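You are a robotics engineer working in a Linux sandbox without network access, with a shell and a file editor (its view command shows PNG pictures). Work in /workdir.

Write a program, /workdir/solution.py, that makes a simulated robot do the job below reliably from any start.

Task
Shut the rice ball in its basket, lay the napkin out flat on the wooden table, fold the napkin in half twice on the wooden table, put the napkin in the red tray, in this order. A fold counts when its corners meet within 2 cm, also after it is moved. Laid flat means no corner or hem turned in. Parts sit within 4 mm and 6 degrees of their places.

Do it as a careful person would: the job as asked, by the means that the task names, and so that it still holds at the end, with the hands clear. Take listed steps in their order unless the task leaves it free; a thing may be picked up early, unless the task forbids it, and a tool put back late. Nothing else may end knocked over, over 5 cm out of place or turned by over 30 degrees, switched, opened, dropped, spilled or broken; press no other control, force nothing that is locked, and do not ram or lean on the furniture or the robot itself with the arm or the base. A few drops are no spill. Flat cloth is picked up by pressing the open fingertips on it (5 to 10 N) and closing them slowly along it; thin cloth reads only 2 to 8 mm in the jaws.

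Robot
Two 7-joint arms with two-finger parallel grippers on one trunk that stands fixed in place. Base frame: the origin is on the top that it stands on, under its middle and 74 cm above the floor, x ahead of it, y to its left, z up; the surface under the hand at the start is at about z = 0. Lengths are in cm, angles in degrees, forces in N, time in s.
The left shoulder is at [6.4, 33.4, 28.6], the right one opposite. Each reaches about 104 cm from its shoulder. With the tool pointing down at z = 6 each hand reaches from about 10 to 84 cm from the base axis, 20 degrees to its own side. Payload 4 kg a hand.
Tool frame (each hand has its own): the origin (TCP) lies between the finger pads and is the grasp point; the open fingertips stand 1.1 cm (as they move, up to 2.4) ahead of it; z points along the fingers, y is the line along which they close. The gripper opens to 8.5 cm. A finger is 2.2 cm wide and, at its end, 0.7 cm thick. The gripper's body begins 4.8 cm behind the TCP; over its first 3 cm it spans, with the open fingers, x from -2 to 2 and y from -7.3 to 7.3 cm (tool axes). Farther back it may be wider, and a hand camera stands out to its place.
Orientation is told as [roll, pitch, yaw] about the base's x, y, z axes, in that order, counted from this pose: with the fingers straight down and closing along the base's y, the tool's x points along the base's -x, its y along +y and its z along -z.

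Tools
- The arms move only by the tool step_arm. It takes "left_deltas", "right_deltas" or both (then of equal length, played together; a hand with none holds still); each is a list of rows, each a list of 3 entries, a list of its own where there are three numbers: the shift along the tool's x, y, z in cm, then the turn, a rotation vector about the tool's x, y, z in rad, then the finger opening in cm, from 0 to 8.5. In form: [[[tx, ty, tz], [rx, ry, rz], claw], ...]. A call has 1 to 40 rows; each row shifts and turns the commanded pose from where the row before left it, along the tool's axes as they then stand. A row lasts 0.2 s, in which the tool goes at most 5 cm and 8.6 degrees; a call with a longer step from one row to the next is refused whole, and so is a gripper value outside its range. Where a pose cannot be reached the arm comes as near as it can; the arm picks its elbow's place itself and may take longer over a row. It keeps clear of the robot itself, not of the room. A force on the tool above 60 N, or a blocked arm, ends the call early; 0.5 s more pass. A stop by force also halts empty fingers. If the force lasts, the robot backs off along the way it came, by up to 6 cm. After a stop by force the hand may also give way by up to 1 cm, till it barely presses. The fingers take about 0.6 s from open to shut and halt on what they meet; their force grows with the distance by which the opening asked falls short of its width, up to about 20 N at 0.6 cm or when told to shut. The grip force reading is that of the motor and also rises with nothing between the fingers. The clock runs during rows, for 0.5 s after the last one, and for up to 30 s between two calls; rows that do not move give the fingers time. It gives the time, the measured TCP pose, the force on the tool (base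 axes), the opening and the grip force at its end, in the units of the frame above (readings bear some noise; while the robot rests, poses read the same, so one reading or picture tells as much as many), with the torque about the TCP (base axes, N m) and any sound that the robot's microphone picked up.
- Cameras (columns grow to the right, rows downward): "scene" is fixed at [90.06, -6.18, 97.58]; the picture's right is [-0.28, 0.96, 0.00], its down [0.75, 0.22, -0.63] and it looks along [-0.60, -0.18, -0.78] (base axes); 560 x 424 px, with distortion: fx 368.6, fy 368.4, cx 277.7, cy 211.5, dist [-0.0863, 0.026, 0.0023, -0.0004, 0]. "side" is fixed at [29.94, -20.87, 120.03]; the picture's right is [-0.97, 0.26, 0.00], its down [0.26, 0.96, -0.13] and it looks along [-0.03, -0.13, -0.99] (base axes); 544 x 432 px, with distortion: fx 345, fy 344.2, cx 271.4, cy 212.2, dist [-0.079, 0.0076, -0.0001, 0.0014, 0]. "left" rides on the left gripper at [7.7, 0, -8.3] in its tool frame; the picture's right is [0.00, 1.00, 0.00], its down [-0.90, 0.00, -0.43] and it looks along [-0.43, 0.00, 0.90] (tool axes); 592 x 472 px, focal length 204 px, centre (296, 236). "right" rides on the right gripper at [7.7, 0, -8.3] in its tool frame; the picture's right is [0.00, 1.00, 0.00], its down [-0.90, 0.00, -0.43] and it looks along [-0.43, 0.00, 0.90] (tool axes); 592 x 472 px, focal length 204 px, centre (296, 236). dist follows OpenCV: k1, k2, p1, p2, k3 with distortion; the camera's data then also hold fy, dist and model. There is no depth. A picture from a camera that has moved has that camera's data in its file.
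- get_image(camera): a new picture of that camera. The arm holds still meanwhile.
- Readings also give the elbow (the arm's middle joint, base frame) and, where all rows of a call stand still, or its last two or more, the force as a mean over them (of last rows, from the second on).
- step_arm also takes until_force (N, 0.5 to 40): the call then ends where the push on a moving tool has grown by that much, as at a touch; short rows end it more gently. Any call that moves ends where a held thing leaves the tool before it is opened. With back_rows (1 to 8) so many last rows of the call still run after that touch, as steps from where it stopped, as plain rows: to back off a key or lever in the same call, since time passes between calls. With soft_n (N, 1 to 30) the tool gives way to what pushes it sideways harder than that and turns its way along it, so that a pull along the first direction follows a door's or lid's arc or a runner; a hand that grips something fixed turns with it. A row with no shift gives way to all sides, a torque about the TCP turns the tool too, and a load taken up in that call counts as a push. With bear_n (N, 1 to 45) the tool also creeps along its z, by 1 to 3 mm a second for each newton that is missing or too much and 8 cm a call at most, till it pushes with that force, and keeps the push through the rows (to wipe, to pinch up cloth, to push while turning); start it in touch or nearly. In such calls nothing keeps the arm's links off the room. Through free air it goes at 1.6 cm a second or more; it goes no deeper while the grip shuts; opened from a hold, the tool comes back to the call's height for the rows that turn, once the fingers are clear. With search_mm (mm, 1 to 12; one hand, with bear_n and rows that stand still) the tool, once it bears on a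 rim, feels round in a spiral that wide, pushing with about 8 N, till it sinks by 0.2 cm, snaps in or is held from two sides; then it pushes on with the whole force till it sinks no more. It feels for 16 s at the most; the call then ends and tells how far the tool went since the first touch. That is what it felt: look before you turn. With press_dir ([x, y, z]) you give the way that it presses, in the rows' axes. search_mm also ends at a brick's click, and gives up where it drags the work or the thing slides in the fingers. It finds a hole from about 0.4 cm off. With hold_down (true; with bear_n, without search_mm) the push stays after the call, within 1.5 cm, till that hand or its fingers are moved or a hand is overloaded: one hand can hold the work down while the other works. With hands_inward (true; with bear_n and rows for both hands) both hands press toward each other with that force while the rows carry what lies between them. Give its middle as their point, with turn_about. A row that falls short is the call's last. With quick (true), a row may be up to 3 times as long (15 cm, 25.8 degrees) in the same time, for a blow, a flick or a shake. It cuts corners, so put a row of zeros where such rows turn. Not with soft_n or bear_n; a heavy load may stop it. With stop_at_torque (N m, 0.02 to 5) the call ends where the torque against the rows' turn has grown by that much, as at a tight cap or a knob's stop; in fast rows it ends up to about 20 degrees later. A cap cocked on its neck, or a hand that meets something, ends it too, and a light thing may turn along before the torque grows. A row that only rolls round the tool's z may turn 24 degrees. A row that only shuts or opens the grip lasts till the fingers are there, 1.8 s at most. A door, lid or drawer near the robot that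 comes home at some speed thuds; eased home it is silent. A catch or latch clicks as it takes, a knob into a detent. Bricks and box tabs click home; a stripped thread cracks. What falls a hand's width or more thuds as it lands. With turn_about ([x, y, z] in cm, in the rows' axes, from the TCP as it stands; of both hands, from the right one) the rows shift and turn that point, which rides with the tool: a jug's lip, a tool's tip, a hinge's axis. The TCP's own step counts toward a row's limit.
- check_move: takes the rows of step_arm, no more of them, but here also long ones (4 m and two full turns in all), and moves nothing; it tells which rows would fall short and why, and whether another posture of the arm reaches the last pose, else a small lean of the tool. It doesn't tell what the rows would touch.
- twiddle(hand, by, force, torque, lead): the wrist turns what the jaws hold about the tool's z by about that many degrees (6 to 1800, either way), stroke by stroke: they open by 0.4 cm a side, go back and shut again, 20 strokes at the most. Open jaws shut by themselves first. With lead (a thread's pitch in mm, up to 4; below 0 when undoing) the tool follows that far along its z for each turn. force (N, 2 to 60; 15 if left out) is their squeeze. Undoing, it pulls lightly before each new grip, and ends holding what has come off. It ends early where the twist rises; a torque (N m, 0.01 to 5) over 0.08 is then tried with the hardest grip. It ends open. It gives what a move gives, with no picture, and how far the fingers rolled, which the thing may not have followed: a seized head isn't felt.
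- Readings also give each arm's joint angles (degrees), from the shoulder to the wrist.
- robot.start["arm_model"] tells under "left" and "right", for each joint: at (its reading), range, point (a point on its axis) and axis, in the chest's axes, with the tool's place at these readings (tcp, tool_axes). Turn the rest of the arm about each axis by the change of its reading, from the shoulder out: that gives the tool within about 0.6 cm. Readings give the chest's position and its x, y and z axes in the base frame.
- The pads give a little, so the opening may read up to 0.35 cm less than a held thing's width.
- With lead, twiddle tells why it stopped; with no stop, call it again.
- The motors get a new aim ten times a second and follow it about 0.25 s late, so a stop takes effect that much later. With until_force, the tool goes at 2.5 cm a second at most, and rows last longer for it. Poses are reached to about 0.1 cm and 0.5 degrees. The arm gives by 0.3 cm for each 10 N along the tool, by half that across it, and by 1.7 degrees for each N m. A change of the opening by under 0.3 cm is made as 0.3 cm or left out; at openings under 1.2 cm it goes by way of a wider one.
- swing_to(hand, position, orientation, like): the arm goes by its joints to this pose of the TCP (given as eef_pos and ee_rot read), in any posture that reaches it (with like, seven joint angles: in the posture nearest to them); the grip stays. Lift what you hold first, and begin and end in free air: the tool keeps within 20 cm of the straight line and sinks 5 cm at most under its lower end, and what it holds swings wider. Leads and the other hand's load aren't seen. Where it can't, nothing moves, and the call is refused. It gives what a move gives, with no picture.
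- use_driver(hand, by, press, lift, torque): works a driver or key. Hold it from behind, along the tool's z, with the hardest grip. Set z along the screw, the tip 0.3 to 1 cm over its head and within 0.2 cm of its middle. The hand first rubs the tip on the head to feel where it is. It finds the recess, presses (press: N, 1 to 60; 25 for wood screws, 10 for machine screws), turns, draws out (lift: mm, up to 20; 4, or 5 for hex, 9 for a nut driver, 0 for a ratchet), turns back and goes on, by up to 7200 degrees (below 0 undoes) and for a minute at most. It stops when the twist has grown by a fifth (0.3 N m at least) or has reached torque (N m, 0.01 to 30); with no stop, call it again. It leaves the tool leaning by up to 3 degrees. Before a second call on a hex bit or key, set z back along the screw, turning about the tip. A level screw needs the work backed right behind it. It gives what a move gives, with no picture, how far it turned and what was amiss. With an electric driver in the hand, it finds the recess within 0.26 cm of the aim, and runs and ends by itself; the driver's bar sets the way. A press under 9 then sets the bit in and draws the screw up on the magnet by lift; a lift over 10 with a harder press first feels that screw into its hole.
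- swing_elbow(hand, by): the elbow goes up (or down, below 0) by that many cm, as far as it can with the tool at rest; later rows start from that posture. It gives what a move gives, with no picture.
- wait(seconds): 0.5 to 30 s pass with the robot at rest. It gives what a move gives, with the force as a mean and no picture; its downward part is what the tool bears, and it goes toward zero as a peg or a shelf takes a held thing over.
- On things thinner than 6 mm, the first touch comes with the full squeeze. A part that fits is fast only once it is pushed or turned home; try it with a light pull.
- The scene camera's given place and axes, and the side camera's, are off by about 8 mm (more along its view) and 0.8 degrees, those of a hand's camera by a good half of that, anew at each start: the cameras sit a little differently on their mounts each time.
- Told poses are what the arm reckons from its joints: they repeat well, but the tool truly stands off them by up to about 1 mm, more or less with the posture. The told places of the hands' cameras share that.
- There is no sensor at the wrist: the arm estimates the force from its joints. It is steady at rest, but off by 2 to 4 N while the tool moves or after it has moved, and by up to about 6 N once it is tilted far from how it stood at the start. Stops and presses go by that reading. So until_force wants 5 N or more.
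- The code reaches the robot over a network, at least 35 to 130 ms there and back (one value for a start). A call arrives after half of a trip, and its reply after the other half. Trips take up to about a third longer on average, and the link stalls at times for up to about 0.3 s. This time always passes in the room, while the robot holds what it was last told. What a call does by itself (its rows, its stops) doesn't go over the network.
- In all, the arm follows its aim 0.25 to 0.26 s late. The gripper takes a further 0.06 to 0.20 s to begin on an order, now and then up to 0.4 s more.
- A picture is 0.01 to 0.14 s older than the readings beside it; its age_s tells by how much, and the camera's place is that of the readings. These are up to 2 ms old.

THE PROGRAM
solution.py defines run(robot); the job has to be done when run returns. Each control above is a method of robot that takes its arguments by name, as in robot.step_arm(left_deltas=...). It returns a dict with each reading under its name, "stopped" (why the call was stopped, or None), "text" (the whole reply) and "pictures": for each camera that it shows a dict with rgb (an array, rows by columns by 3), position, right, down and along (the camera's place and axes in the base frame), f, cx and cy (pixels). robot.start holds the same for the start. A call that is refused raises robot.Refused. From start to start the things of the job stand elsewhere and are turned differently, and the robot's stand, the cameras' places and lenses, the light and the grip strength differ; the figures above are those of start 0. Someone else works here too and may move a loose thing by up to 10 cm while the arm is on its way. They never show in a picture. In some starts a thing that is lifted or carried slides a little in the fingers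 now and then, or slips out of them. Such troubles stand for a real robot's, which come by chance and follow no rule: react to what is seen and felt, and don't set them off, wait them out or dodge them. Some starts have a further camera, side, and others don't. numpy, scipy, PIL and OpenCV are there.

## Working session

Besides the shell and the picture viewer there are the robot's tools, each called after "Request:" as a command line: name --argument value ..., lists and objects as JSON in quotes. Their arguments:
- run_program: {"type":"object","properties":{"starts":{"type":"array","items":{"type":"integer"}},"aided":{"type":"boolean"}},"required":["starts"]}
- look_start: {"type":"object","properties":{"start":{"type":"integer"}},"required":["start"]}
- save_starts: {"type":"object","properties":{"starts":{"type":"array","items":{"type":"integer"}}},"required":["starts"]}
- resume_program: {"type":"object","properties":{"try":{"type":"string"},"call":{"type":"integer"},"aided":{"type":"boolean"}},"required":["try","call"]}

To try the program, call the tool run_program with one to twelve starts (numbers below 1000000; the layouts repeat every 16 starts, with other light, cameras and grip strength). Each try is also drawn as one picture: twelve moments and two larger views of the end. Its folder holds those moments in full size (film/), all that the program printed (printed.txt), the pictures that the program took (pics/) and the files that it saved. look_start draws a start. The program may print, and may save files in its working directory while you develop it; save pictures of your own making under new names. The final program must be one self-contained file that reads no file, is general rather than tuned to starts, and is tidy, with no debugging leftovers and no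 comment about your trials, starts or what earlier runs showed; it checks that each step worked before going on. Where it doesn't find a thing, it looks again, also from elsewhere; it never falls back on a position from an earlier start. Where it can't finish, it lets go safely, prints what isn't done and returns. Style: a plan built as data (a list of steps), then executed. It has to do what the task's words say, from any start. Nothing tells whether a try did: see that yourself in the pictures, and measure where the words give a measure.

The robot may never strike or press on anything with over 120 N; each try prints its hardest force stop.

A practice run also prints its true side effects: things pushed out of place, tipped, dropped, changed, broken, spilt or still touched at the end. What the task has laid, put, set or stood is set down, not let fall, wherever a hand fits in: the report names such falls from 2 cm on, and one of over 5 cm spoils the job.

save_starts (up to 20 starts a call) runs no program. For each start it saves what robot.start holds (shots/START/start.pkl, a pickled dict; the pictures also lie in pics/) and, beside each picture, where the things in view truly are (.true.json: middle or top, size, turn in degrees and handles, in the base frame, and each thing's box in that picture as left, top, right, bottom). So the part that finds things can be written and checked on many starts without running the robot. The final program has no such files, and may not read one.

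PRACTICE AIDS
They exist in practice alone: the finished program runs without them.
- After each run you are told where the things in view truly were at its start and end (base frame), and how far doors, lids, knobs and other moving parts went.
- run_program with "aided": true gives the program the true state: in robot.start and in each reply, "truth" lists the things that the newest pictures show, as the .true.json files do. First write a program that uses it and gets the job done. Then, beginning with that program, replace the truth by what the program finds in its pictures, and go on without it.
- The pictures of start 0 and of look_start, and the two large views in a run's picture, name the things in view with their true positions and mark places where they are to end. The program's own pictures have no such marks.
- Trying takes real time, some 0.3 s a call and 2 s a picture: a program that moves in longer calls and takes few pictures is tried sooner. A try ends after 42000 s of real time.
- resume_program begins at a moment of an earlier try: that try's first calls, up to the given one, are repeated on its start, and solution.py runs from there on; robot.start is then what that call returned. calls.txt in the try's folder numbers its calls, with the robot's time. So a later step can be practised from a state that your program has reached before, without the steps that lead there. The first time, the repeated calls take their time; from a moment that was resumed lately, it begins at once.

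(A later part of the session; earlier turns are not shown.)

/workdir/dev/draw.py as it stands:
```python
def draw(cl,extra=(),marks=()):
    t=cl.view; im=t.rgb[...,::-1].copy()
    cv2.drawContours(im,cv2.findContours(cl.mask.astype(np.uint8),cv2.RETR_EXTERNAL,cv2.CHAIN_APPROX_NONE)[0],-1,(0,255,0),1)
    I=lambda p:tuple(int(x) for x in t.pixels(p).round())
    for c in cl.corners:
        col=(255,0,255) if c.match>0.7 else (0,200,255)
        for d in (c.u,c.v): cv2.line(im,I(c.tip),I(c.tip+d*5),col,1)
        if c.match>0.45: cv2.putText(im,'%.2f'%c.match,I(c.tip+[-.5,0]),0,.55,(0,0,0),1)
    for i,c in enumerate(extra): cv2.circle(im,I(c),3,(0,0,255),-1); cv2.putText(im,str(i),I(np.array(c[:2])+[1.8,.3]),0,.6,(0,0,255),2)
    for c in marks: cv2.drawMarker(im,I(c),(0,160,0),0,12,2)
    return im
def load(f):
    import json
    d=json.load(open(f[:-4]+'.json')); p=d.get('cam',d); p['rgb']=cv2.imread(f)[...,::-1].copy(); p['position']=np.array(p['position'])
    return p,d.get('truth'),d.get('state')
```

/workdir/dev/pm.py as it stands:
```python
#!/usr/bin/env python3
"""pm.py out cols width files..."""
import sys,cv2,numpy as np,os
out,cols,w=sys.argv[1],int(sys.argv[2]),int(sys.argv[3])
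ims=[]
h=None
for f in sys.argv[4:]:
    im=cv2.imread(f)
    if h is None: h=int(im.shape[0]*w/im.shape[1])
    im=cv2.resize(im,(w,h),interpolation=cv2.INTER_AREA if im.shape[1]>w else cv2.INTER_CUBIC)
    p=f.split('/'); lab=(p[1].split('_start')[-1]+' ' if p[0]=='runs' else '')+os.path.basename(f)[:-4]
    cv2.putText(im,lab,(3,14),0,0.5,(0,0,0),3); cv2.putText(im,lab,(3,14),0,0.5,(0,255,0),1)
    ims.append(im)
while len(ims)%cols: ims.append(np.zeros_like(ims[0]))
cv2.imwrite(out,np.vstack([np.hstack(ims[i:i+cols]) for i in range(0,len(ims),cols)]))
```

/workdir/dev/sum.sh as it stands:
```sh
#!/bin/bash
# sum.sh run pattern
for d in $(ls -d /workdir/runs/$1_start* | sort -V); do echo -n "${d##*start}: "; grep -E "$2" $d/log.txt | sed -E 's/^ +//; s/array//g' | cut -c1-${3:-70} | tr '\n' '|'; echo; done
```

```bash
cd /workdir; cat dev/k1.py dev/e7.py
```

```text
def tip_reach(gap): return SHUT_TIP - 1.3 * (gap / 8.5) ** 3
def reachable(rig, hand, xy, height, yaw, lean=(0., 0.), level=False, beyond=(0., 0.)):
    arm = rig.arms[hand]; way = unit(arm.base - np.asarray(xy)[:2])
    if level: way = toward(yaw) * np.sign(way @ toward(yaw))
    for extra in range(0, 31, 2):
        at = tip_pose(xy, height, yaw, np.asarray(lean) + way * extra)
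        if min(arm.stretch(at), arm.stretch(at.shifted(beyond))) > 25.5: break
    return at
def pick_yaw(rig, hand, xy, yaw, turn=0., end=None):
    arm = rig.arms[hand]; now = rig.pose(hand).yaw
    def worth(y):
        a = arm.unwind(pose(xy, 5, y)); b = pose(xy if end is None else end, 5, a.yaw + turn)
        return min(arm.wrist_room(a), arm.wrist_room(b), 45) - 0.05 * abs(a.yaw - now), a.yaw
    return max(worth(yaw), worth(yaw + 180))[1]
def travel_all(rig, goals, gap=None, over=10.):
    goals = {h: rig.arms[h].unwind(g) for h, g in goals.items()}
    easy = all(abs(g.yaw - rig.pose(h).yaw) <= 100 and rig.elbow_sag(h) <= 12 for h, g in goals.items())
    if easy and len(goals) > 1:
        ways = {h: [rig.pose(h).at_height(max(over, rig.pose(h).p[2])), g.at_height(max(over, g.p[2])), g] for h, g in goals.items()}
        if rig.sweep(ways, 4.8, gap=gap): return True
    return all([rig.travel(h, g, gap=gap, over=over) for h, g in goals.items()])
def pinch(rig, grips, opening=5., press=7.):
    travel_all(rig, {h: g.shifted(z=4) for h, g in grips.items()}, gap=opening)
    rig.sweep({h: [g.shifted(z=0.4 - SHUT_TIP + tip_reach(opening))] for h, g in grips.items()}, 2.5)
    bias = {h: float(np.clip(rig.force(h)[2], -2, 5)) for h in grips}
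    groups = [list(grips)] if np.ptp(list(bias.values())) < 3 else [[h] for h in grips]
    for hands in groups:
        force = press + float(np.mean([bias[h] for h in hands]))
        rig.fingers(hands, [opening] * 5, bear_n=force)
        if not rig.fingers(hands, list(np.arange(opening - 0.7, 1.1, -0.7)) + [0, 0], bear_n=force):
            rig.fingers(hands, [0, 0], bear_n=force)
    log('   PINCH', [rig.gap(h) for h in grips], 'bias', list(bias.values())); nap('pinched')
    return held(rig, grips)
def held(rig, hands): return all(rig.gap(h) > 0.08 for h in hands)
class Pair:
    def __init__(s, rig, splay=0.):
        s.rig = rig; s.splay = splay; s.sync()
        s.turn = {h: rig.pose(h).yaw - s.line for h in HANDS}
    def sync(s):
        a, b = (s.rig.pose(h).tips for h in HANDS)
        s.mid, s.line, s.width = (a + b)[:2] / 2, wrap(heading(b - a) + 90) - 90, dist(a, b)
    def poses(s, mid, height, line=None, width=None, pitch=0., **o):
        line = s.line if line is None else line; width = s.width if width is None else width
        e = toward(line)
        return {h: reachable(s.rig, h, np.asarray(mid) - k * e * width / 2, height, line + s.turn[h], k * e * s.splay + left_of(e) * pitch, **o) for h, k in (('left', 1), ('right', -1))}
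    def sweep(s, stations, speed=3.5, **o):
        ok = s.rig.sweep({h: [st[h] for st in stations] for h in HANDS}, speed, **o); s.sync(); return ok
    def hang(s, mid, height, line, width):
        mid = np.asarray(mid, float)
        ok = s.sweep([s.poses(s.mid + (mid - s.mid) * a, height * b, s.line + (line - s.line) * a, s.width + (width - s.width) * c) for a, b, c in ((0, .12, 0), (.3, .6, .5), (.7, .95, 1), (1, 1, 1))], 4)
        for h in HANDS: s.rig.raise_elbow(h)
        s.height = height; nap('hung'); return ok
    def tighten(s, most):
        w0 = s.width; s.sweep([s.poses(s.mid, s.height, width=most)], 0.4, until_force=6.)
        log('   TIGHT from', w0, 'to', s.width, 'most', most, s.rig.state['stopped'], [s.rig.gap(h) for h in HANDS], [s.rig.force(h) for h in HANDS])
        if s.rig.state['stopped']: s.width -= 1.0
    def lay(s, way, run, end=0.3, pitch=0., speed=3., **o):
        d = left_of(toward(s.line)) * way; H = s.height; m = s.mid
        st = [s.poses(m + d * 3, H - 1.5), s.poses(m + d * (run / 2 + 1), H / 2 + .5, pitch=way * pitch / 2), s.poses(m + d * (run - .5), end + 2.5, pitch=way * pitch, **o), s.poses(m + d * run, end, pitch=way * pitch, **o)]
        ok = s.sweep(st, speed); nap('laid'); return ok
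def lift_off(rig, hands, z=9): rig.sweep({h: [rig.pose(h).shifted(z=z)] for h in hands}, 4)
def let_go(rig, hands, gap=4): rig.fingers(hands, [2, gap]); lift_off(rig, hands)
def spread(rig, ways, opening=5.5, extra=1.5, press=4.):
    rig.fingers(ways, [0] * 4, bear_n=press)
    gaps = list(np.linspace(1.3, opening, 7)) + [opening] * 3; shifts = list(np.diff([0] + gaps[:7]) / 2) + [extra / 3] * 3
    rows = {h: [[(rig.pose(h).axes.T @ np.r_[d * t, 0]).tolist(), [0, 0, 0], float(g)] for g, t in zip(gaps, shifts)] for h, d in ways.items()}
    rig.asked.update({h: opening for h in ways}); rig.play(rows, bear_n=press); nap('spread')
def look_pose(rig, hand, xy, height, yaw=None):
    arm = rig.arms[hand]
    if yaw is None:
        b = arm.bearing(xy); yaw = float(np.clip(rig.pose(hand).yaw, b + 50, b + 310)); yaw = 90 * round(yaw / 90) if arm.wrist_room(pose(xy, 5, 90 * round(yaw / 90))) > 25 else yaw
    at = pose(xy, height, yaw, -8 * toward(yaw)); return at._replace(p=at.p - at.axes @ CAMERA_ON_TOOL)
class W: pass
def see(rig, hand, centre, half, name):
    v = TopView(rig.picture(hand), centre, half); g = v.grid
    cl = Cloth.find(v, (g[..., 0] < W.front) & (g[..., 1] > W.right) & (g[..., 1] < W.rim))
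    nap(name)
    if cl: cv2.imwrite(name + '.png', draw(cl, own())); log('   SEE', name, 'area %.2f' % (cl.area / NAPKIN ** 2), [(round(c.match, 2), c.blue) for c in cl.corners[:4]])
    return cl
def park(rig, hand): return look_pose(rig, hand, [36, 26 if hand == 'left' else -30], 33)
def overview(rig, name, centre=None, height=43, half=26):
    centre = np.array([W.front - 20, W.yc]) if centre is None else centre
    L = rig.pose('left')
    travel_all(rig, {'left': pose([38, 24], 24, float(np.clip(L.yaw, 40, 290))), 'right': look_pose(rig, 'right', centre, height)})
    return see(rig, 'right', centre, half, name)
def slide_tray(rig, to, turn):
    tr = TRUTH['red tray']; c = np.array(tr['centre'][:2]); a = wrap(tr['yaw'], 90); p = c - toward(a + 90) * 12.3
    rig.travel('left', pose(p, 7, a + 180), gap=4); rig.go('left', pose(p, 3.4, a + 180), speed=2.5)
    rig.fingers(['left'], [0, 0])
    rig.go('left', pose(np.array(to) - toward(turn + 90) * 12.3, 3.4, 180 + turn), speed=3)
    rig.fingers(['left'], [4]); lift_off(rig, ['left']); log('   TRAY', TRUTH['red tray']['centre'], TRUTH['red tray']['yaw'])
def corner_grip(rig, hand, tip, hem, side, turn, end, along=1.8, inset=3.5):
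    p = tip + hem * along + side * inset; ridge = heading(hem)
    return reachable(rig, hand, p, 0, pick_yaw(rig, hand, p, ridge, turn, end), level=True)
def lay_curtain(rig, way, width, most, how):
    pr = Pair(rig); L = 29.; far = W.front - 2.5 - (NAPKIN if way > 0 else 0)
    pr.hang([far - 3 * way, W.yc], L + 3, -90, width)
    if most: pr.tighten(most)
    else: rig.wait(0.5)
    if not held(rig, HANDS): log('   LOST')
    o = dict(level=True, beyond=(4.5 * way, 0.)); pr.lay(way, L + 3, pitch=20 if how == 2 else 0, **o)
    if how == 2: pr.sweep([pr.poses(pr.mid, 0.3, **o)])
    rig.picture('left')
    if how: spread(rig, {h: np.array([way, 0.]) for h in HANDS}); rig.picture('left'); lift_off(rig, HANDS)
    else: let_go(rig, HANDS)
def untangle(rig, V, centre, tag):
    rig.travel('right', look_pose(rig, 'right', centre, 34, 90 if centre[1] < -45 else None))
    cl = see(rig, 'right', centre, 22, tag + 'a')
    cs = [c for c in cl.corners if c.tip[1] > W.right + 8]
    c = max(cs, key=lambda c: c.match)
    i = np.argmin(np.linalg.norm(cl.outline - c.tip, axis=1)); n = len(cl.outline); opts = []
    for sgn, d, blue in ((1, c.u, c.blue[0]), (-1, c.v, c.blue[1])):
        pts = cl.outline[(i + sgn * np.arange(int(V['q'] * 10) - 25, int(V['q'] * 10) + 25)) % n]; m, e = fit_line(pts)
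        opts.append(((m - c.tip) @ d - 2 * abs(cross(d, m - c.tip)) + 5 * e @ d, m, e, left_of(e) * sgn, blue))
    _, m, e, f, blue = max(opts, key=lambda o: o[0])
    q = m + f * (1.8 if V['Q'] == 'H' else 3.5); yaw = pick_yaw(rig, 'right', q, heading(f if V['Q'] == 'H' else e))
    g = reachable(rig, 'right', q, 0, yaw, level=True); log('   Q', q, 'blue', blue)
    if not pinch(rig, {'right': g}): let_go(rig, ['right']); return False
    way = [pose(q, 20, yaw), pose(q + [5, 5], 50, yaw), pose([28, -50], 52, (yaw + 180) / 2), pose([33, -25], 50, 180)] if q[1] < -45 else [pose(q, 20, yaw), pose(q, 46, yaw)]
    for k, y in enumerate((180, 120, 240)):
        rig.go('right', *way, tip_pose([32, 7], 44, y), speed=4.5); nap('hang'); rig.raise_elbow('right')
        if not held(rig, ['right']): let_go(rig, ['right']); return False
        rig.go('right', tip_pose([32, 1], 39, y), tip_pose([32, -28], 11, y), tip_pose([32, -36], 8, y), speed=3)
        rig.travel('left', look_pose(rig, 'left', [32, -3], 30, 90))
        cl = see(rig, 'left', [32, -5], 22, tag + 'b%d' % k); R = rig.pose('right').tips
        far = np.linalg.norm(cl.outline - R[:2], axis=1); cs = [c for c in cl.corners if dist(c.tip, R[:2]) > far.max() - 7]
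        if cs and cs[0].match > 0.75 or k == 2: break
        rig.travel('left', pose([36, 28], 24, 90)); way = [tip_pose([32, -25], 30, y)]
    c = cs[0]
    first = c.blue[0] != blue if c.blue[0] != c.blue[1] else c.u[0] < c.v[0]
    hem, side = (c.u, c.v) if first else (c.v, c.u)
    way = 1 if hem[0] < side[0] else -1
    turn = wrap(-90 - heading(hem)); log('   A', c.match, c.blue, 'way', way, 'turn', turn)
    if V['A'] == 'P': g = corner_grip(rig, 'left', c.tip, hem, side, turn, [35, 12])
    else: p = c.tip + unit(c.u + c.v) * 4.5; g = reachable(rig, 'left', p, 0, pick_yaw(rig, 'left', p, heading(c.u + c.v), turn, [35, 12]))
    if not pinch(rig, {'left': g}):
        rig.fingers(['left'], [5])
        if not pinch(rig, {'left': g}, 5.5, 9): let_go(rig, HANDS); return False
    pr = Pair(rig); pr.hang([19 if way > 0 else W.front - 3, W.yc], 29, -90, pr.width); pr.tighten(38)
    if not held(rig, HANDS): pr.lay(way, 30, 1.5); let_go(rig, HANDS); return False
    pr.lay(way, W.front - 25, 1.5); let_go(rig, ['right'])
    cen = np.array([W.front - 20, W.yc]); rig.travel('right', look_pose(rig, 'right', cen + [0, -7], 36))
    cl = see(rig, 'right', cen, 26, tag + 'c'); A = rig.pose('left').tips[:2]
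    cs = [c for c in cl.corners if 22 < dist(c.tip, A) < 36 and (A - c.tip)[0] * way > 12]
    if not cs: let_go(rig, ['left']); return False
    c = cs[0]; hem, side = (c.u, c.v) if c.u @ (A - c.tip) > c.v @ (A - c.tip) else (c.v, c.u)
    g = corner_grip(rig, 'right', c.tip, hem, side, wrap(90 - heading(hem)), [35, -18]); log('   D', c.match, c.blue)
    if not pinch(rig, {'right': g}):
        rig.fingers(['right'], [5])
        if not pinch(rig, {'right': g}, 5.5, 9): let_go(rig, HANDS); return False
    lay_curtain(rig, -way, 26, 32.5, V['R']); return True
def lay_again(rig, cl, how):
    Q = cl.quad(); opts = []
    cs = [cl.corner_at(p) for p in Q]; sc = [c.match if c else 0 for c in cs]
    for i in range(4):
        j = (i + 1) % 4; e = unit(Q[j] - Q[i])
        if abs(e[1]) > 0.65 and dist(Q[i], Q[j]) > 22: opts.append((2 * min(sc[i], sc[j]) + sc[i] + sc[j], i, j, e))
    if not opts: return False
    _, i, j, e = max(opts, key=lambda o: o[0]); way = 1 if e[1] > 0 else -1; G = {}
    for k, sgn, other in ((i, 1, i - 1), (j, -1, (j + 1) % 4)):
        h = 'left' if sgn * way < 0 else 'right'
        if sc[k] > 0.6: tip, hem, side = cs[k].tip, *((cs[k].u, cs[k].v) if sgn > 0 else (cs[k].v, cs[k].u))
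        else: tip, hem, side = Q[k], e * sgn, unit(Q[other] - Q[k])
        for step in np.arange(0, 5, 0.5):
            g = corner_grip(rig, h, tip + unit(hem + side) * step, hem, side, wrap(90 - heading(e), 180), [35, 12 if h == 'left' else -18])
            if cl.inside(g.tips[:2] + np.outer([-2.6, 2.6], g.axes[:2, 1])).min() > 0.3: break
        G[h] = g
    log('   AGAIN', sc[i], sc[j], 'way', way)
    if not pinch(rig, G): let_go(rig, HANDS); return True
    clean = min(sc[i], sc[j]) > 0.7
    lay_curtain(rig, way, 30.8 if clean else dist(G['left'].tips, G['right'].tips), None if clean else 32, how); return True
def is_flat():
    oc = own(); sides = [dist(oc[i], oc[i - 1]) for i in range(4)]
    log('   FLAT?', TRUTH['napkin']['lies_open'], np.array(sides), 'top', TRUTH['napkin']['top_z'])
    return TRUTH['napkin']['lies_open'] >= 0.93 and min(sides) > 33
def drape(rig, ends, inset, opening, splay, line, start, way, run, pitch, end=0.4):
    a, b = ends; e = unit(b - a); G = {}
    for h, p, k in (('left', a, 1), ('right', b, -1)):
        p = p + e * k * inset; yaw = heading(e * k) if splay else pick_yaw(rig, h, p, heading(e))
        G[h] = reachable(rig, h, p, 0, yaw, e * k * splay, level=True)
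    if not pinch(rig, G, opening): let_go(rig, HANDS); return False
    rig.picture('right')
    pr = Pair(rig, splay); pr.hang(start, NAPKIN / 2 - opening / 2 + 2.5, line, pr.width); rig.wait(0.5); rig.picture('scene')
    log('   HELD', [rig.gap(h) for h in HANDS])
    pr.lay(way, run, end, pitch, 2.5); d = left_of(toward(pr.line)) * way; rig.picture('right')
    rig.fingers(HANDS, [1.5]); nap('opened')
    rig.sweep({h: [rig.pose(h).shifted(d * 1.5, 1.5), rig.pose(h).shifted(d * 3, 5), rig.pose(h).shifted(d * 3, 12)] for h in HANDS}, 2.5, gap=2.5); return True
def mismatch(tag, pairs):
    oc = own(); log('   MISS', tag, [round(dist(oc[i], oc[j]), 1) for i, j in pairs], 'top', TRUTH['napkin']['top_z'])
def run(robot):
    robot=Spy(robot); rig=Rig(robot); L=layout(); T=TRUTH
    V=dict(Q='HP'[L%2],q=(9,12)[(L//2)%2],R=L%3,A='PD'[(L//4)%2],op=(5,6.5)[(L//2)%2],pitch=(0,-25)[L%2]); log('VARIANT',L,V)
    tb=T['wooden table']['top']; W.front=tb[0]+39; W.right=tb[1]-69.5; edge=tb[1]+69.5
    slide_tray(rig,[min(T['red tray']['centre'][0],36),edge-14.5],0); W.rim=edge-27.2; W.yc=min(-2,W.rim-20.5)
    rig.travel('left',pose([36,28],24,100))
    flat=False; centre=np.array(T['napkin']['centre'][:2]); cl=None; passes=0
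    for k in range(4):
        if cl is not None and cl.area>0.62*NAPKIN**2 and lay_again(rig,cl,(V['R']+passes)%3 if passes else V['R']): passes+=1
        elif k<3: untangle(rig,V,centre,'u%d'%k)
        else: break
        centre=np.array(T['napkin']['centre'][:2])
        if centre[1]<-45: continue
        cl=overview(rig,'o%d'%k); flat=is_flat()
        if flat: break
    log('FLAT',flat,robot.n)
    if flat or (cl is not None and T['napkin']['lies_open']>0.85):
        oc=own()[:,:2]; o=np.argsort(oc[:,0]); rear,frt=o[:2],o[2:]
        rear=sorted(rear,key=lambda i:oc[i,1]); frt=sorted(frt,key=lambda i:oc[i,1]); P1=[rear,frt]
        def on_hem(p,e):
            s=np.arange(-3,5,.1); ins=cl.inside(p+np.outer(s,e))>0; return p+e*s[np.argmax(ins)]
        a,b=oc[rear].mean(0),oc[frt].mean(0); e=unit(b-a); a,b=on_hem(a,e),on_hem(b,-e)
        if drape(rig,(a,b),1.8,V['op'],0,0,[W.front-21,-22],1,21,V['pitch']):
            cl=overview(rig,'f1',np.array([W.front-21,-8])); mismatch('fold1',P1)
            Q=cl.quad(); o=np.argsort(Q[:,1]); a,b=Q[o[2:]].mean(0),Q[o[:2]].mean(0); xm=(own()[rear,0].mean()+own()[frt,0].mean())/2
            a[0]+=xm-(a[0]+b[0])/2; b[0]=2*xm-a[0]; e=unit(b-a); a,b=on_hem(a,e),on_hem(b,-e)
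            if drape(rig,(a,b),1.8,V['op'],8,-90,[22,-15],1,21,V['pitch']):
                cl=overview(rig,'f2',np.array([36,-15]),30,15); ALL=[(i,j) for i in range(4) for j in range(i)]; mismatch('fold2',ALL)
                slide_tray(rig,[36,12],0); W.rim=60; rig.travel('left',pose([38,24],20,180))
                Q=cl.quad(); o=np.argsort(Q[:,0]); f=sorted(Q[o[2:]],key=lambda p:-p[1]); e=unit(f[1]-f[0]); n=left_of(e)*(V['op']/2+1.0)
                if drape(rig,(f[0]-n,f[1]-n),1.8,V['op'],8,-90,[24.5,12],1,20.5-V['op']/2-1,V['pitch']*.6,0.9):
                    overview(rig,'f3',np.array([36,12]),30,15); mismatch('tray',ALL)
    log('real',_time.time()-robot.t0)
```

```bash
cd /workdir; cat dev/e9.py dev/t4.py; ls runs/008_start0 runs/008_start0/* | head -120; nproc; free -g
```

```text
def cam_pose(xy,h,yaw,lean=0.):
    at=pose(xy,h,yaw,-lean*toward(yaw)); return at._replace(p=at.p-at.axes@CAMERA_ON_TOOL)
def tr(tag,*names):
    log('   TR',tag,*[(TRUTH[n]['centre'],TRUTH[n]['tilt']) for n in names])
def run(robot):
    robot=Spy(robot); rig=Rig(robot); L=layout(); T=TRUTH; B,LD,K='sticky rice ball','woven lid','rice basket'
    rig.travel('left',cam_pose([40,18],46,180,8)); rig.picture('left')
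    rig.travel('right',cam_pose([42,-68],46,0,8)); rig.picture('right')
    C=lambda n:np.array(T[n]['centre'])
    for yaw,names in ((0,(K,)),(180,(K,LD,B))):
        for n in names:
            rig.travel('right',cam_pose(C(n)[:2],{K:27,B:23,LD:25}[n],yaw)); rig.picture('right')
    b=C(B); bd=T['rice board']; c=np.array(bd['centre'][:2]); e=toward(bd['yaw'])
    def edge(p): return bd['yaw'] if abs(cross(e,p[:2]-c))-5.5>abs(e@(p[:2]-c))-10.5 else bd['yaw']+90
    yaw=pick_yaw(rig,'right',b,edge(b)+90); up=(0.4,0.8,1.1)[L%3]; want=(6,10,10,50)[L%4]; log('VARIANT',L,'up',up,'want',want,'tilt',T[B]['tilt'])
    rig.travel('right',pose(b,14,yaw),gap=7.5); rig.picture('right'); rig.go('right',pose(b,b[2]+up+2.2,yaw),speed=2.5)
    for g in np.arange(6.0,4.0,-0.3):
        rig.fingers(['right'],[g]*3)
        if rig.state['right_grasp_force']>want: break
    log('   GRIP',g,rig.gap('right'),rig.state['right_grasp_force']); tr('grip',B)
    rig.go('right',pose(b,16,yaw),speed=3); tr('up',B)
    k=C(K); rig.go('right',cam_pose(k[:2],27,yaw),speed=3); rig.picture('right')
    rig.go('right',pose(k,16,yaw),pose(k,10.4,yaw),speed=3); tr('in',B,K); log('   GRIP',g,rig.gap('right'),rig.state['right_grasp_force'])
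    rig.fingers(['right'],[6.5]*3); tr('open',B,K)
    rig.go('right',pose(k,17,yaw),cam_pose(k[:2],27,yaw),speed=3); rig.picture('right'); tr('out',B,K)
    l=C(LD); yaw=pick_yaw(rig,'right',l,edge(l))
    rig.travel('right',pose(l,14,yaw),gap=5); rig.picture('right'); rig.go('right',pose(l,l[2]+3.5,yaw),speed=2.5)
    tr('lid0',LD); rig.fingers(['right'],[0]*4); tr('lid1',LD)
    rig.go('right',pose(l,19,yaw),speed=3); rig.picture('right'); tr('lid2',LD)
    off=C(LD)-rig.pose('right').p; k=C(K); err=(0.2,0.3,0.45,0.6)[(L//3)%4]; aim=k[:2]-off[:2]+err*toward(L*70)
    rig.go('right',cam_pose(k[:2]-toward(yaw)*3,30,yaw),speed=3); rig.picture('right')
    rig.go('right',pose(aim,19,yaw),pose(aim,15.6,yaw),speed=3)
    rig.go('right',pose(aim,10,yaw),speed=0.5,until_force=6.); log('   SEAT err',err,'z',rig.pose('right').p[2]); tr('touch',LD,K)
    if rig.pose('right').p[2]>12:
        rig.fingers(['right'],[0]*8,bear_n=8.,search_mm=8); log('   SEAT search',rig.pose('right').p[2],rig.state['stopped']); tr('search',LD,K)
    rig.fingers(['right'],[5]*2); rig.go('right',rig.pose('right').shifted(z=6),cam_pose(k[:2],29,yaw)); rig.picture('right'); tr('end',LD,K,B)
import sys,glob,time,json
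exec(''.join(open(f).read() for f in ['src/10_geometry.py','src/20_rig.py','src/30_views.py','src/32_things_view.py','dev/draw.py']))
PK=[]; old=TopView.peak
def peak(s,score,least):
    r=old(s,score,least); top=s.grid.reshape(-1,2)[score.argmax()]; PK.append((score.max(),(score*(np.linalg.norm(s.grid-top,axis=-1)>3)).max())); return r
TopView.peak=peak
for s in (16,17,18,19,22,23,24,25,26,27,28,29):
    fs=sorted(glob.glob('runs/010_start%d/p0*_right.png'%s)); pl,T,_=load(glob.glob('runs/010_start%d/p0*_left.png'%s)[0]); P=[load(f) for f in fs]; T=P[0][1]
    tb=T['wooden table']['top']; a,b=table_edges(pl,1),table_edges(P[0][0],-1); table=Table(tb[0]+39,tb[1]+69.5,tb[1]-69.5)
    tr=find_tray(pl,table,[35,10],35); f=lambda v:'None' if v is None else '%5.2f,%5.2f'%tuple(v)
    def err(fn,k,name,c,half,**o):
        p,T,_=P[k]; r=fn(p,table,c if c is not None else np.array(T[name]['centre'][:2])+1,half,**o); return '%s(%.2f/%.2f)'%('None' if r is None else '%.2f'%dist(r,T[name]['centre'][:2]),*PK[-1])
    B,L,K='sticky rice ball','woven lid','rice basket'; c=[40,-68]
    print(s,'tab',f(a and np.array(a)-[table.front,table.left]),f(b and np.array(b)-[table.front,table.right]),'tray',f(tr and tr.middle-T['red tray']['centre'][:2]),tr and round(wrap(tr.turn-T['red tray']['yaw'],90),1),'| far',err(find_ball,0,B,c,32),err(find_lid,0,L,c,32),err(find_basket,0,K,c,32))
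    ks=[find_basket(P[k][0],table,T[K]['centre'],12) for k in (1,2)]; m=mount_error([P[1][0],P[2][0]],[ks[0][None],ks[1][None]],8.0); P=[(remounted(p,m),t,_) for p,t,_ in P]
    bs=board_under(P[4][0],table,np.array(T[B]['centre'][:2]),3.5); ls=board_under(P[3][0],table,np.array(T[L]['centre'][:2]),5.8)
    print('    near K',err(find_basket,1,K,None,14),err(find_basket,6,K,None,14),err(find_basket,7,K,None,14),err(find_basket,10,K,None,14),'B',err(find_ball,4,B,None,14),err(find_ball,5,B,None,14),err(find_ball,7,B,None,14,foot=3.4),'L',err(find_lid,3,L,None,14),err(find_lid,8,L,None,14),err(find_lid,11,L,None,14,foot=4.6),'K?',err(find_basket,11,K,None,14),'sup %.2f z%.1f %.2f'%(bs[0],T[B]['centre'][2],ls[0]))
runs/008_start0/calls.txt
runs/008_start0/f1.png
runs/008_start0/f2.png
runs/008_start0/film.png
runs/008_start0/log.txt
runs/008_start0/o0.png
runs/008_start0/o1.png
runs/008_start0/o2.png
runs/008_start0/p010_right.json
runs/008_start0/p010_right.png
runs/008_start0/p019_left.json
runs/008_start0/p019_left.png
runs/008_start0/p024_left.json
runs/008_start0/p024_left.png
runs/008_start0/p029_left.json
runs/008_start0/p029_left.png
runs/008_start0/p040_right.json
runs/008_start0/p040_right.png
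runs/008_start0/p044_right.json
runs/008_start0/p044_right.png
runs/008_start0/p052_left.json
runs/008_start0/p052_left.png
runs/008_start0/p056_right.json
runs/008_start0/p056_right.png
runs/008_start0/p065_left.json
runs/008_start0/p065_left.png
runs/008_start0/p068_left.json
runs/008_start0/p068_left.png
runs/008_start0/p071_right.json
runs/008_start0/p071_right.png
runs/008_start0/p076_right.json
runs/008_start0/p076_right.png
runs/008_start0/p079_scene.json
runs/008_start0/p079_scene.png
runs/008_start0/p081_right.json
runs/008_start0/p081_right.png
runs/008_start0/p085_right.json
runs/008_start0/p085_right.png
runs/008_start0/p091_right.json
runs/008_start0/p091_right.png
runs/008_start0/p095_scene.json
runs/008_start0/p095_scene.png
runs/008_start0/p097_right.json
runs/008_start0/p097_right.png
runs/008_start0/p104_right.json
runs/008_start0/p104_right.png
runs/008_start0/printed.txt
runs/008_start0/solution.py
runs/008_start0/u0a.png
runs/008_start0/u0b0.png
runs/008_start0/u0b1.png
runs/008_start0/u0b2.png
runs/008_start0/u0c.png

runs/008_start0:
calls.txt
f1.png
f2.png
film
film.png
log.txt
o0.png
o1.png
o2.png
p010_right.json
p010_right.png
p019_left.json
p019_left.png
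p024_left.json
p024_left.png
p029_left.json
p029_left.png
p040_right.json
p040_right.png
p044_right.json
p044_right.png
p052_left.json
p052_left.png
p056_right.json
p056_right.png
p065_left.json
p065_left.png
p068_left.json
p068_left.png
p071_right.json
p071_right.png
p076_right.json
p076_right.png
p079_scene.json
p079_scene.png
p081_right.json
p081_right.png
p085_right.json
p085_right.png
p091_right.json
p091_right.png
p095_scene.json
p095_scene.png
p097_right.json
p097_right.png
p104_right.json
p104_right.png
pics
printed.txt
solution.py
u0a.png
u0b0.png
u0b1.png
u0b2.png
u0c.png

runs/008_start0/film:
00_0s.png
01_24s.png
02_44s.png
03_68s.png
04_88s.png
05_107s.png
06_124s.png
07_151s.png
2
               total        used        free      shared  buff/cache   available
Mem:               3           0           3           0           0           3
Swap:              0           0           0
```

View /workdir/start0/pics/000_scene.png

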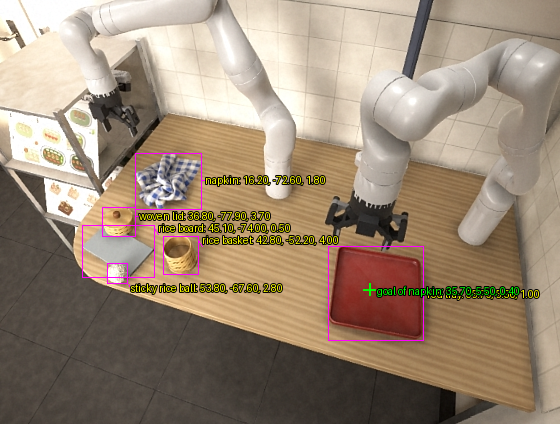

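View /workdir/start0/pics/000_side.png

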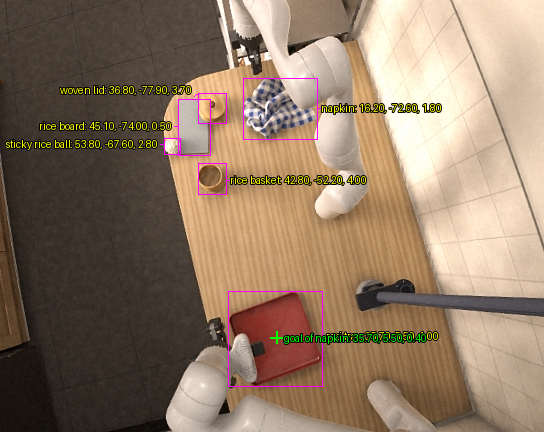

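```bash
cd /workdir; dev/sum.sh 008 'VARIANT|FLAT|MISS|PINCH|TIGHT| A | D |AGAIN' 60; ls runs/008_start*/o*.png | wc -l; python3 dev/pm.py v/m1.png 6 300 $(for s in 0 1 2 3 5 6 7 8 9 10 11; do ls runs/008_start$s/o*.png; done | head -30)
```

```text
0: VARIANT 0 {'Q': 'H','q': 9,'R': 0,'A': 'P','op': 5,'pitch': |PINCH [0.24] bias [2.7]|A 0.45 (1,1) way 1 turn -0.56|PINCH [0.24] bias [0.7]|TIGHT from 28.79 to 32.36 most 38 stopped in row 8 (right ha|FLAT? 0.66 [33.5,22.3,34.5,13.7] top 2.70|AGAIN 0.91 0.91 way -1|PINCH [0.52,0.24] bias [0.6,3.0]|FLAT? 0.92 [34.8,34.2,34.3,32.9] top 2.80|AGAIN 0.88 0.72 way 1|PINCH [1.16,0.36] bias [2.8,0.6]|FLAT? 0.98 [34.8,33.3,35.5,34.7] top 1.20|FLAT True 71|PINCH [0.2,0.2] bias [1.0,2.6]|MISS fold1 [0.8,1.2] top 1.60|PINCH [0.92,1.16] bias [1.0,3.5]|MISS fold2 [10.7,9.2,14.6,9.5,15.5,1.5] top 3.30|PINCH [0.4,0.0] bias [1.2,3.3]|
1: VARIANT 1 {'Q': 'P','q': 9,'R': 1,'A': 'P','op': 5,'pitch': |PINCH [0.2] bias [0.6]|A 0.69 (1,1) way 1 turn -8.80|PINCH [0.48] bias [0.2]|TIGHT from 23.50 to 24.44 most 38 stopped in row 5 (left han|D 0.73 (1,1)|PINCH [0.2] bias [0.8]|TIGHT from 26.30 to 32.47 most 32.50 None [0.24,0.2] [([ 1.1|FLAT? 0.49 [31.1,33.9,22.1,32.8] top 2.80|PINCH [0.27] bias [-0.9]|A 0.56 (1,1) way 1 turn 54.77|PINCH [0.27] bias [1.7]|TIGHT from 23.92 to 28.94 most 38 stopped in row 10 (right h|FLAT? 0.34 [25.1,30.9,15.6,29.0] top 3.70|PINCH [0.32] bias [2.0]|A 0.32 (1,0) way 1 turn 25.77|PINCH [0.27] bias [1.3]|TIGHT from 26.11 to 33.66 most 38 stopped in row 13 (right h|FLAT? 0.39 [32.7,28.4,23.2,20.7] top 4.10|FLAT False 125|
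2: VARIANT 2 {'Q': 'H','q': 12,'R': 2,'A': 'P','op': 6.5,'pitch|PINCH [0.51] bias [0.6]|
3: VARIANT 3 {'Q': 'P','q': 12,'R': 0,'A': 'P','op': 6.5,'pitch|PINCH [0.8] bias [0.7]|A 0.25 (0,0) way 1 turn 10.38|PINCH [0.24] bias [-0.5]|TIGHT from 27.05 to 31.21 most 38 stopped in row 9 (right ha|D 0.46 (1,1)|PINCH [0.19] bias [-0.5]|TIGHT from 25.92 to 29.53 most 32.50 stopped in row 9 (right|FLAT? 0.72 [32.0,29.4,24.4,31.8] top 2.50|AGAIN 0.83 0.20 way 1|PINCH [0.16,0.16] bias [0.5,-1.1]|TIGHT from 29.31 to 31.95 most 32 None [0.16,0.16] [([-0.4,-|FLAT? 0.95 [33.8,33.9,34.1,34.2] top 1.90|FLAT True 65|PINCH [0.19,0.19] bias [-0.6,0.9]|MISS fold1 [2.9,1.9] top 1.70|PINCH [0.61,0.32] bias [0.0,1.0]|MISS fold2 [2.5,1.9,1.3,4.7,4.5,3.5] top 5.00|PINCH [0.61,0.19] bias [0.3,0.9]|MISS tray [5.5,6.5,1.2,10.2,4.7,3.8] top 6.70|
4: VARIANT 4 {'Q': 'H','q': 9,'R': 1,'A': 'D','op': 5,'pitch': |PINCH [0.2] bias [-0.3]|A 0.91 (1,0) way -1 turn -41.40|PINCH [0.2] bias [0.8]|TIGHT from 31.42 to 37.84 most 38 None [0.2,0.2] [([ 2.3,-3.|D 0.87 (0,0)|PINCH [0.2] bias [-0.2]|TIGHT from 26.10 to 28.52 most 32.50 stopped in row 7 (right|FLAT? 0.90 [34.5,34.3,29.4,34.9] top 2.20|AGAIN 0.79 0.88 way -1|PINCH [0.2,0.97] bias [1.2,0.1]|FLAT? 0.97 [34.3,33.9,33.9,34.7] top 1.90|FLAT True 57|PINCH [0.2,0.59] bias [-0.1,-0.9]|MISS fold1 [0.9,1.9] top 1.70|PINCH [0.86,0.82] bias [0.9,-0.8]|MISS fold2 [16.1,16.6,1.7,0.8,16.2,16.8] top 5.80|PINCH [0.55,0.43] bias [5.0,0.0]|MISS tray [11.4,9.5,2.4,0.9,11.3,9.5] top 5.20|
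5: VARIANT 5 {'Q': 'P','q': 9,'R': 2,'A': 'D','op': 5,'pitch': |PINCH [0.19] bias [0.8]|A 0.89 (0,1) way 1 turn 39.24|PINCH [0.24] bias [1.4]|TIGHT from 28.53 to 37.92 most 38 None [0.19,0.19] [([ 0.1,-|D 0.92 (0,0)|PINCH [0.19] bias [0.0]|TIGHT from 26.07 to 30.69 most 32.50 stopped in row 10 (left|FLAT? 0.94 [35.1,35.0,33.2,35.5] top 0.90|FLAT True 45|PINCH [0.83,0.19] bias [0.8,0.0]|MISS fold1 [1.9,0.5] top 1.60|PINCH [0.29,0.24] bias [0.7,0.2]|MISS fold2 [1.6,2.7,1.1,2.4,3.3,4.2] top 2.00|PINCH [0.32,0.64] bias [-0.4,0.1]|MISS tray [4.3,4.9,1.6,2.0,4.5,4.5] top 5.20|
6: VARIANT 6 {'Q': 'H','q': 12,'R': 0,'A': 'D','op': 6.5,'pitch|PINCH [0.56] bias [0.7]|A 0.91 (0,0) way 1 turn 35.27|PINCH [0.73] bias [2.3]|TIGHT from 27.19 to 30.99 most 38 stopped in row 9 (right ha|FLAT? 0.26 [8.6,17.8,5.4,25.4] top 3.70|PINCH [0.38] bias [4.1]|A 0.25 (1,1) way 1 turn 139.11|PINCH [0.66] bias [0.9]|TIGHT from 21.29 to 25.45 most 38 stopped in row 8 (right ha|D 0.92 (0,0)|PINCH [1.05] bias [1.8]|TIGHT from 25.87 to 32.56 most 32.50 None [0.24,0.24] [([-0.|FLAT? 0.59 [18.9,5.7,31.5,30.9] top 2.60|AGAIN 0.12 0.62 way -1|PINCH [1.05,0.28] bias [1.4,3.1]|TIGHT from 33.10 to 31.87 most 32 None [0.73,0.24] [([-0.4, |FLAT? 0.53 [16.0,3.9,31.4,29.7] top 2.90|FLAT False 89|
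7: VARIANT 7 {'Q': 'P','q': 12,'R': 1,'A': 'D','op': 6.5,'pitch|PINCH [0.35] bias [1.4]|
8: VARIANT 8 {'Q': 'H','q': 9,'R': 2,'A': 'P','op': 5,'pitch': |PINCH [0.21] bias [-0.3]|A 0.86 (1,0) way -1 turn -50.69|PINCH [0.21] bias [1.0]|TIGHT from 34.93 to 37.96 most 38 None [0.21,0.21] [([ 0.6,-|D 0.90 (0,0)|PINCH [0.21] bias [3.1]|TIGHT from 26.04 to 32.50 most 32.50 None [0.16,0.21] [([ 1.|FLAT? 0.96 [34.5,34.9,34.4,34.6] top 1.00|FLAT True 55|PINCH [0.21,0.21] bias [1.4,1.5]|MISS fold1 [2.5,1.4] top 2.60|PINCH [0.23,0.99] bias [1.1,2.7]|MISS fold2 [12.2,21.4,12.2,15.9,8.4,5.6] top 3.50|PINCH [0.69,0.21] bias [0.0,0.5]|MISS tray [11.4,27.6,20.5,11.1,4.2,17.5] top 7.20|
9: VARIANT 9 {'Q': 'P','q': 9,'R': 0,'A': 'P','op': 5,'pitch': |PINCH [0.21] bias [1.8]|A 0.91 (1,0) way 1 turn 51.45|PINCH [0.25] bias [-0.2]|TIGHT from 35.27 to 38.05 most 38 None [0.25,0.21] [([ 1.3,-|D 0.86 (1,1)|PINCH [0.21] bias [0.7]|TIGHT from 26.11 to 31.69 most 32.50 stopped in row 11 (left|FLAT? 0.87 [32.1,32.1,32.7,35.1] top 2.30|AGAIN 0.89 0.95 way 1|PINCH [0.21,0.4] bias [2.4,2.9]|FLAT? 0.88 [31.4,34.0,30.3,34.7] top 2.70|AGAIN 0.73 0.54 way 1|PINCH [0.47,0.32] bias [0.2,3.0]|TIGHT from 31.08 to 31.74 most 32 None [0.29,0.25] [([ 2. ,-|FLAT? 0.84 [28.6,34.0,29.0,35.0] top 1.60|AGAIN 0.47 0.80 way -1|PINCH [0.36,0.32] bias [3.8,-0.4]|TIGHT from 30.27 to 31.91 most 32 None [0.21,0.21] [([ 1.1,-|FLAT? 0.80 [19.5,31.3,30.8,35.1] top 2.10|FLAT False 86|
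10: VARIANT 10 {'Q': 'H','q': 12,'R': 1,'A': 'P','op': 6.5,'pitc|PINCH [0.24] bias [2.3]|A 0.89 (0,0) way 1 turn 57.85|PINCH [0.2] bias [-1.2]|TIGHT from 24.65 to 29.63 most 38 stopped in row 10 (right h|D 0.76 (1,0)|PINCH [0.24] bias [1.3]|TIGHT from 26.11 to 32.34 most 32.50 None [0.2,0.24] [([ 0.5|FLAT? 0.84 [34.0,26.5,34.9,30.0] top 2.20|AGAIN 0.79 0.90 way 1|PINCH [0.2,1.0] bias [2.7,0.0]|FLAT? 0.85 [34.0,27.1,35.1,28.9] top 2.60|AGAIN 0.70 0.71 way -1|PINCH [0.2,0.2] bias [-0.9,1.3]|TIGHT from 31.55 to 31.83 most 32 None [0.2,0.2] [([ 0.3,-1.|FLAT? 0.92 [34.8,31.7,34.2,35.0] top 1.70|AGAIN 0.68 0.89 way 1|PINCH [0.2,1.08] bias [1.8,-0.9]|TIGHT from 31.21 to 31.89 most 32 None [1.08,0.2] [([ 0.5,-2|FLAT? 0.87 [34.1,25.8,35.0,34.0] top 1.90|FLAT False 86|PINCH [0.24,0.8] bias [0.2,1.3]|MISS fold1 [1.8,6.2] top 2.20|PINCH [0.84,0.48] bias [-1.3,2.6]|MISS fold2 [4.6,5.1,3.3,6.4,5.8,2.9] top 3.40|PINCH [0.32,0.64] bias [0.8,3.7]|MISS tray [2.6,1.7,2.9,3.6,2.8,2.4] top 5.70|
11: VARIANT 11 {'Q': 'P','q': 12,'R': 2,'A': 'P','op': 6.5,'pitc|PINCH [0.5] bias [1.2]|A 0.90 (1,0) way -1 turn -63.18|PINCH [0.4] bias [1.8]|TIGHT from 25.87 to 34.45 most 38 stopped in row 15 (right h|D 0.84 (0,0)|PINCH [0.36] bias [1.0]|TIGHT from 25.95 to 30.96 most 32.50 stopped in row 10 (left|FLAT? 0.94 [34.5,35.0,31.4,31.6] top 2.00|AGAIN 0.83 0.93 way -1|PINCH [1.12,0.22] bias [0.3,1.0]|FLAT? 0.96 [33.5,35.3,31.8,34.7] top 1.60|AGAIN 0.83 0.86 way -1|PINCH [1.12,0.25] bias [0.5,0.0]|FLAT? 0.94 [34.0,34.7,31.9,32.1] top 1.70|AGAIN 0.66 0.93 way 1|PINCH [0.61,0.5] bias [1.3,0.2]|TIGHT from 31.26 to 31.96 most 32 None [0.22,0.25] [([-1.2,-|FLAT? 0.91 [35.0,35.4,31.6,32.3] top 2.90|FLAT False 89|PINCH [0.5,0.4] bias [1.0,0.8]|MISS fold1 [0.8,1.7] top 1.90|PINCH [0.58,0.47] bias [0.1,0.2]|MISS fold2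 [5.9,6.9,2.9,3.8,2.6,3.2] top 2.10|PINCH [0.65,0.61] bias [0.8,0.0]|MISS tray [5.8,5.8,2.0,3.0,4.9,3.8] top 8.90|
27ls: cannot access 'runs/008_start2/o*.png': No such file or directory
ls: cannot access 'runs/008_start7/o*.png': No such file or directory
```

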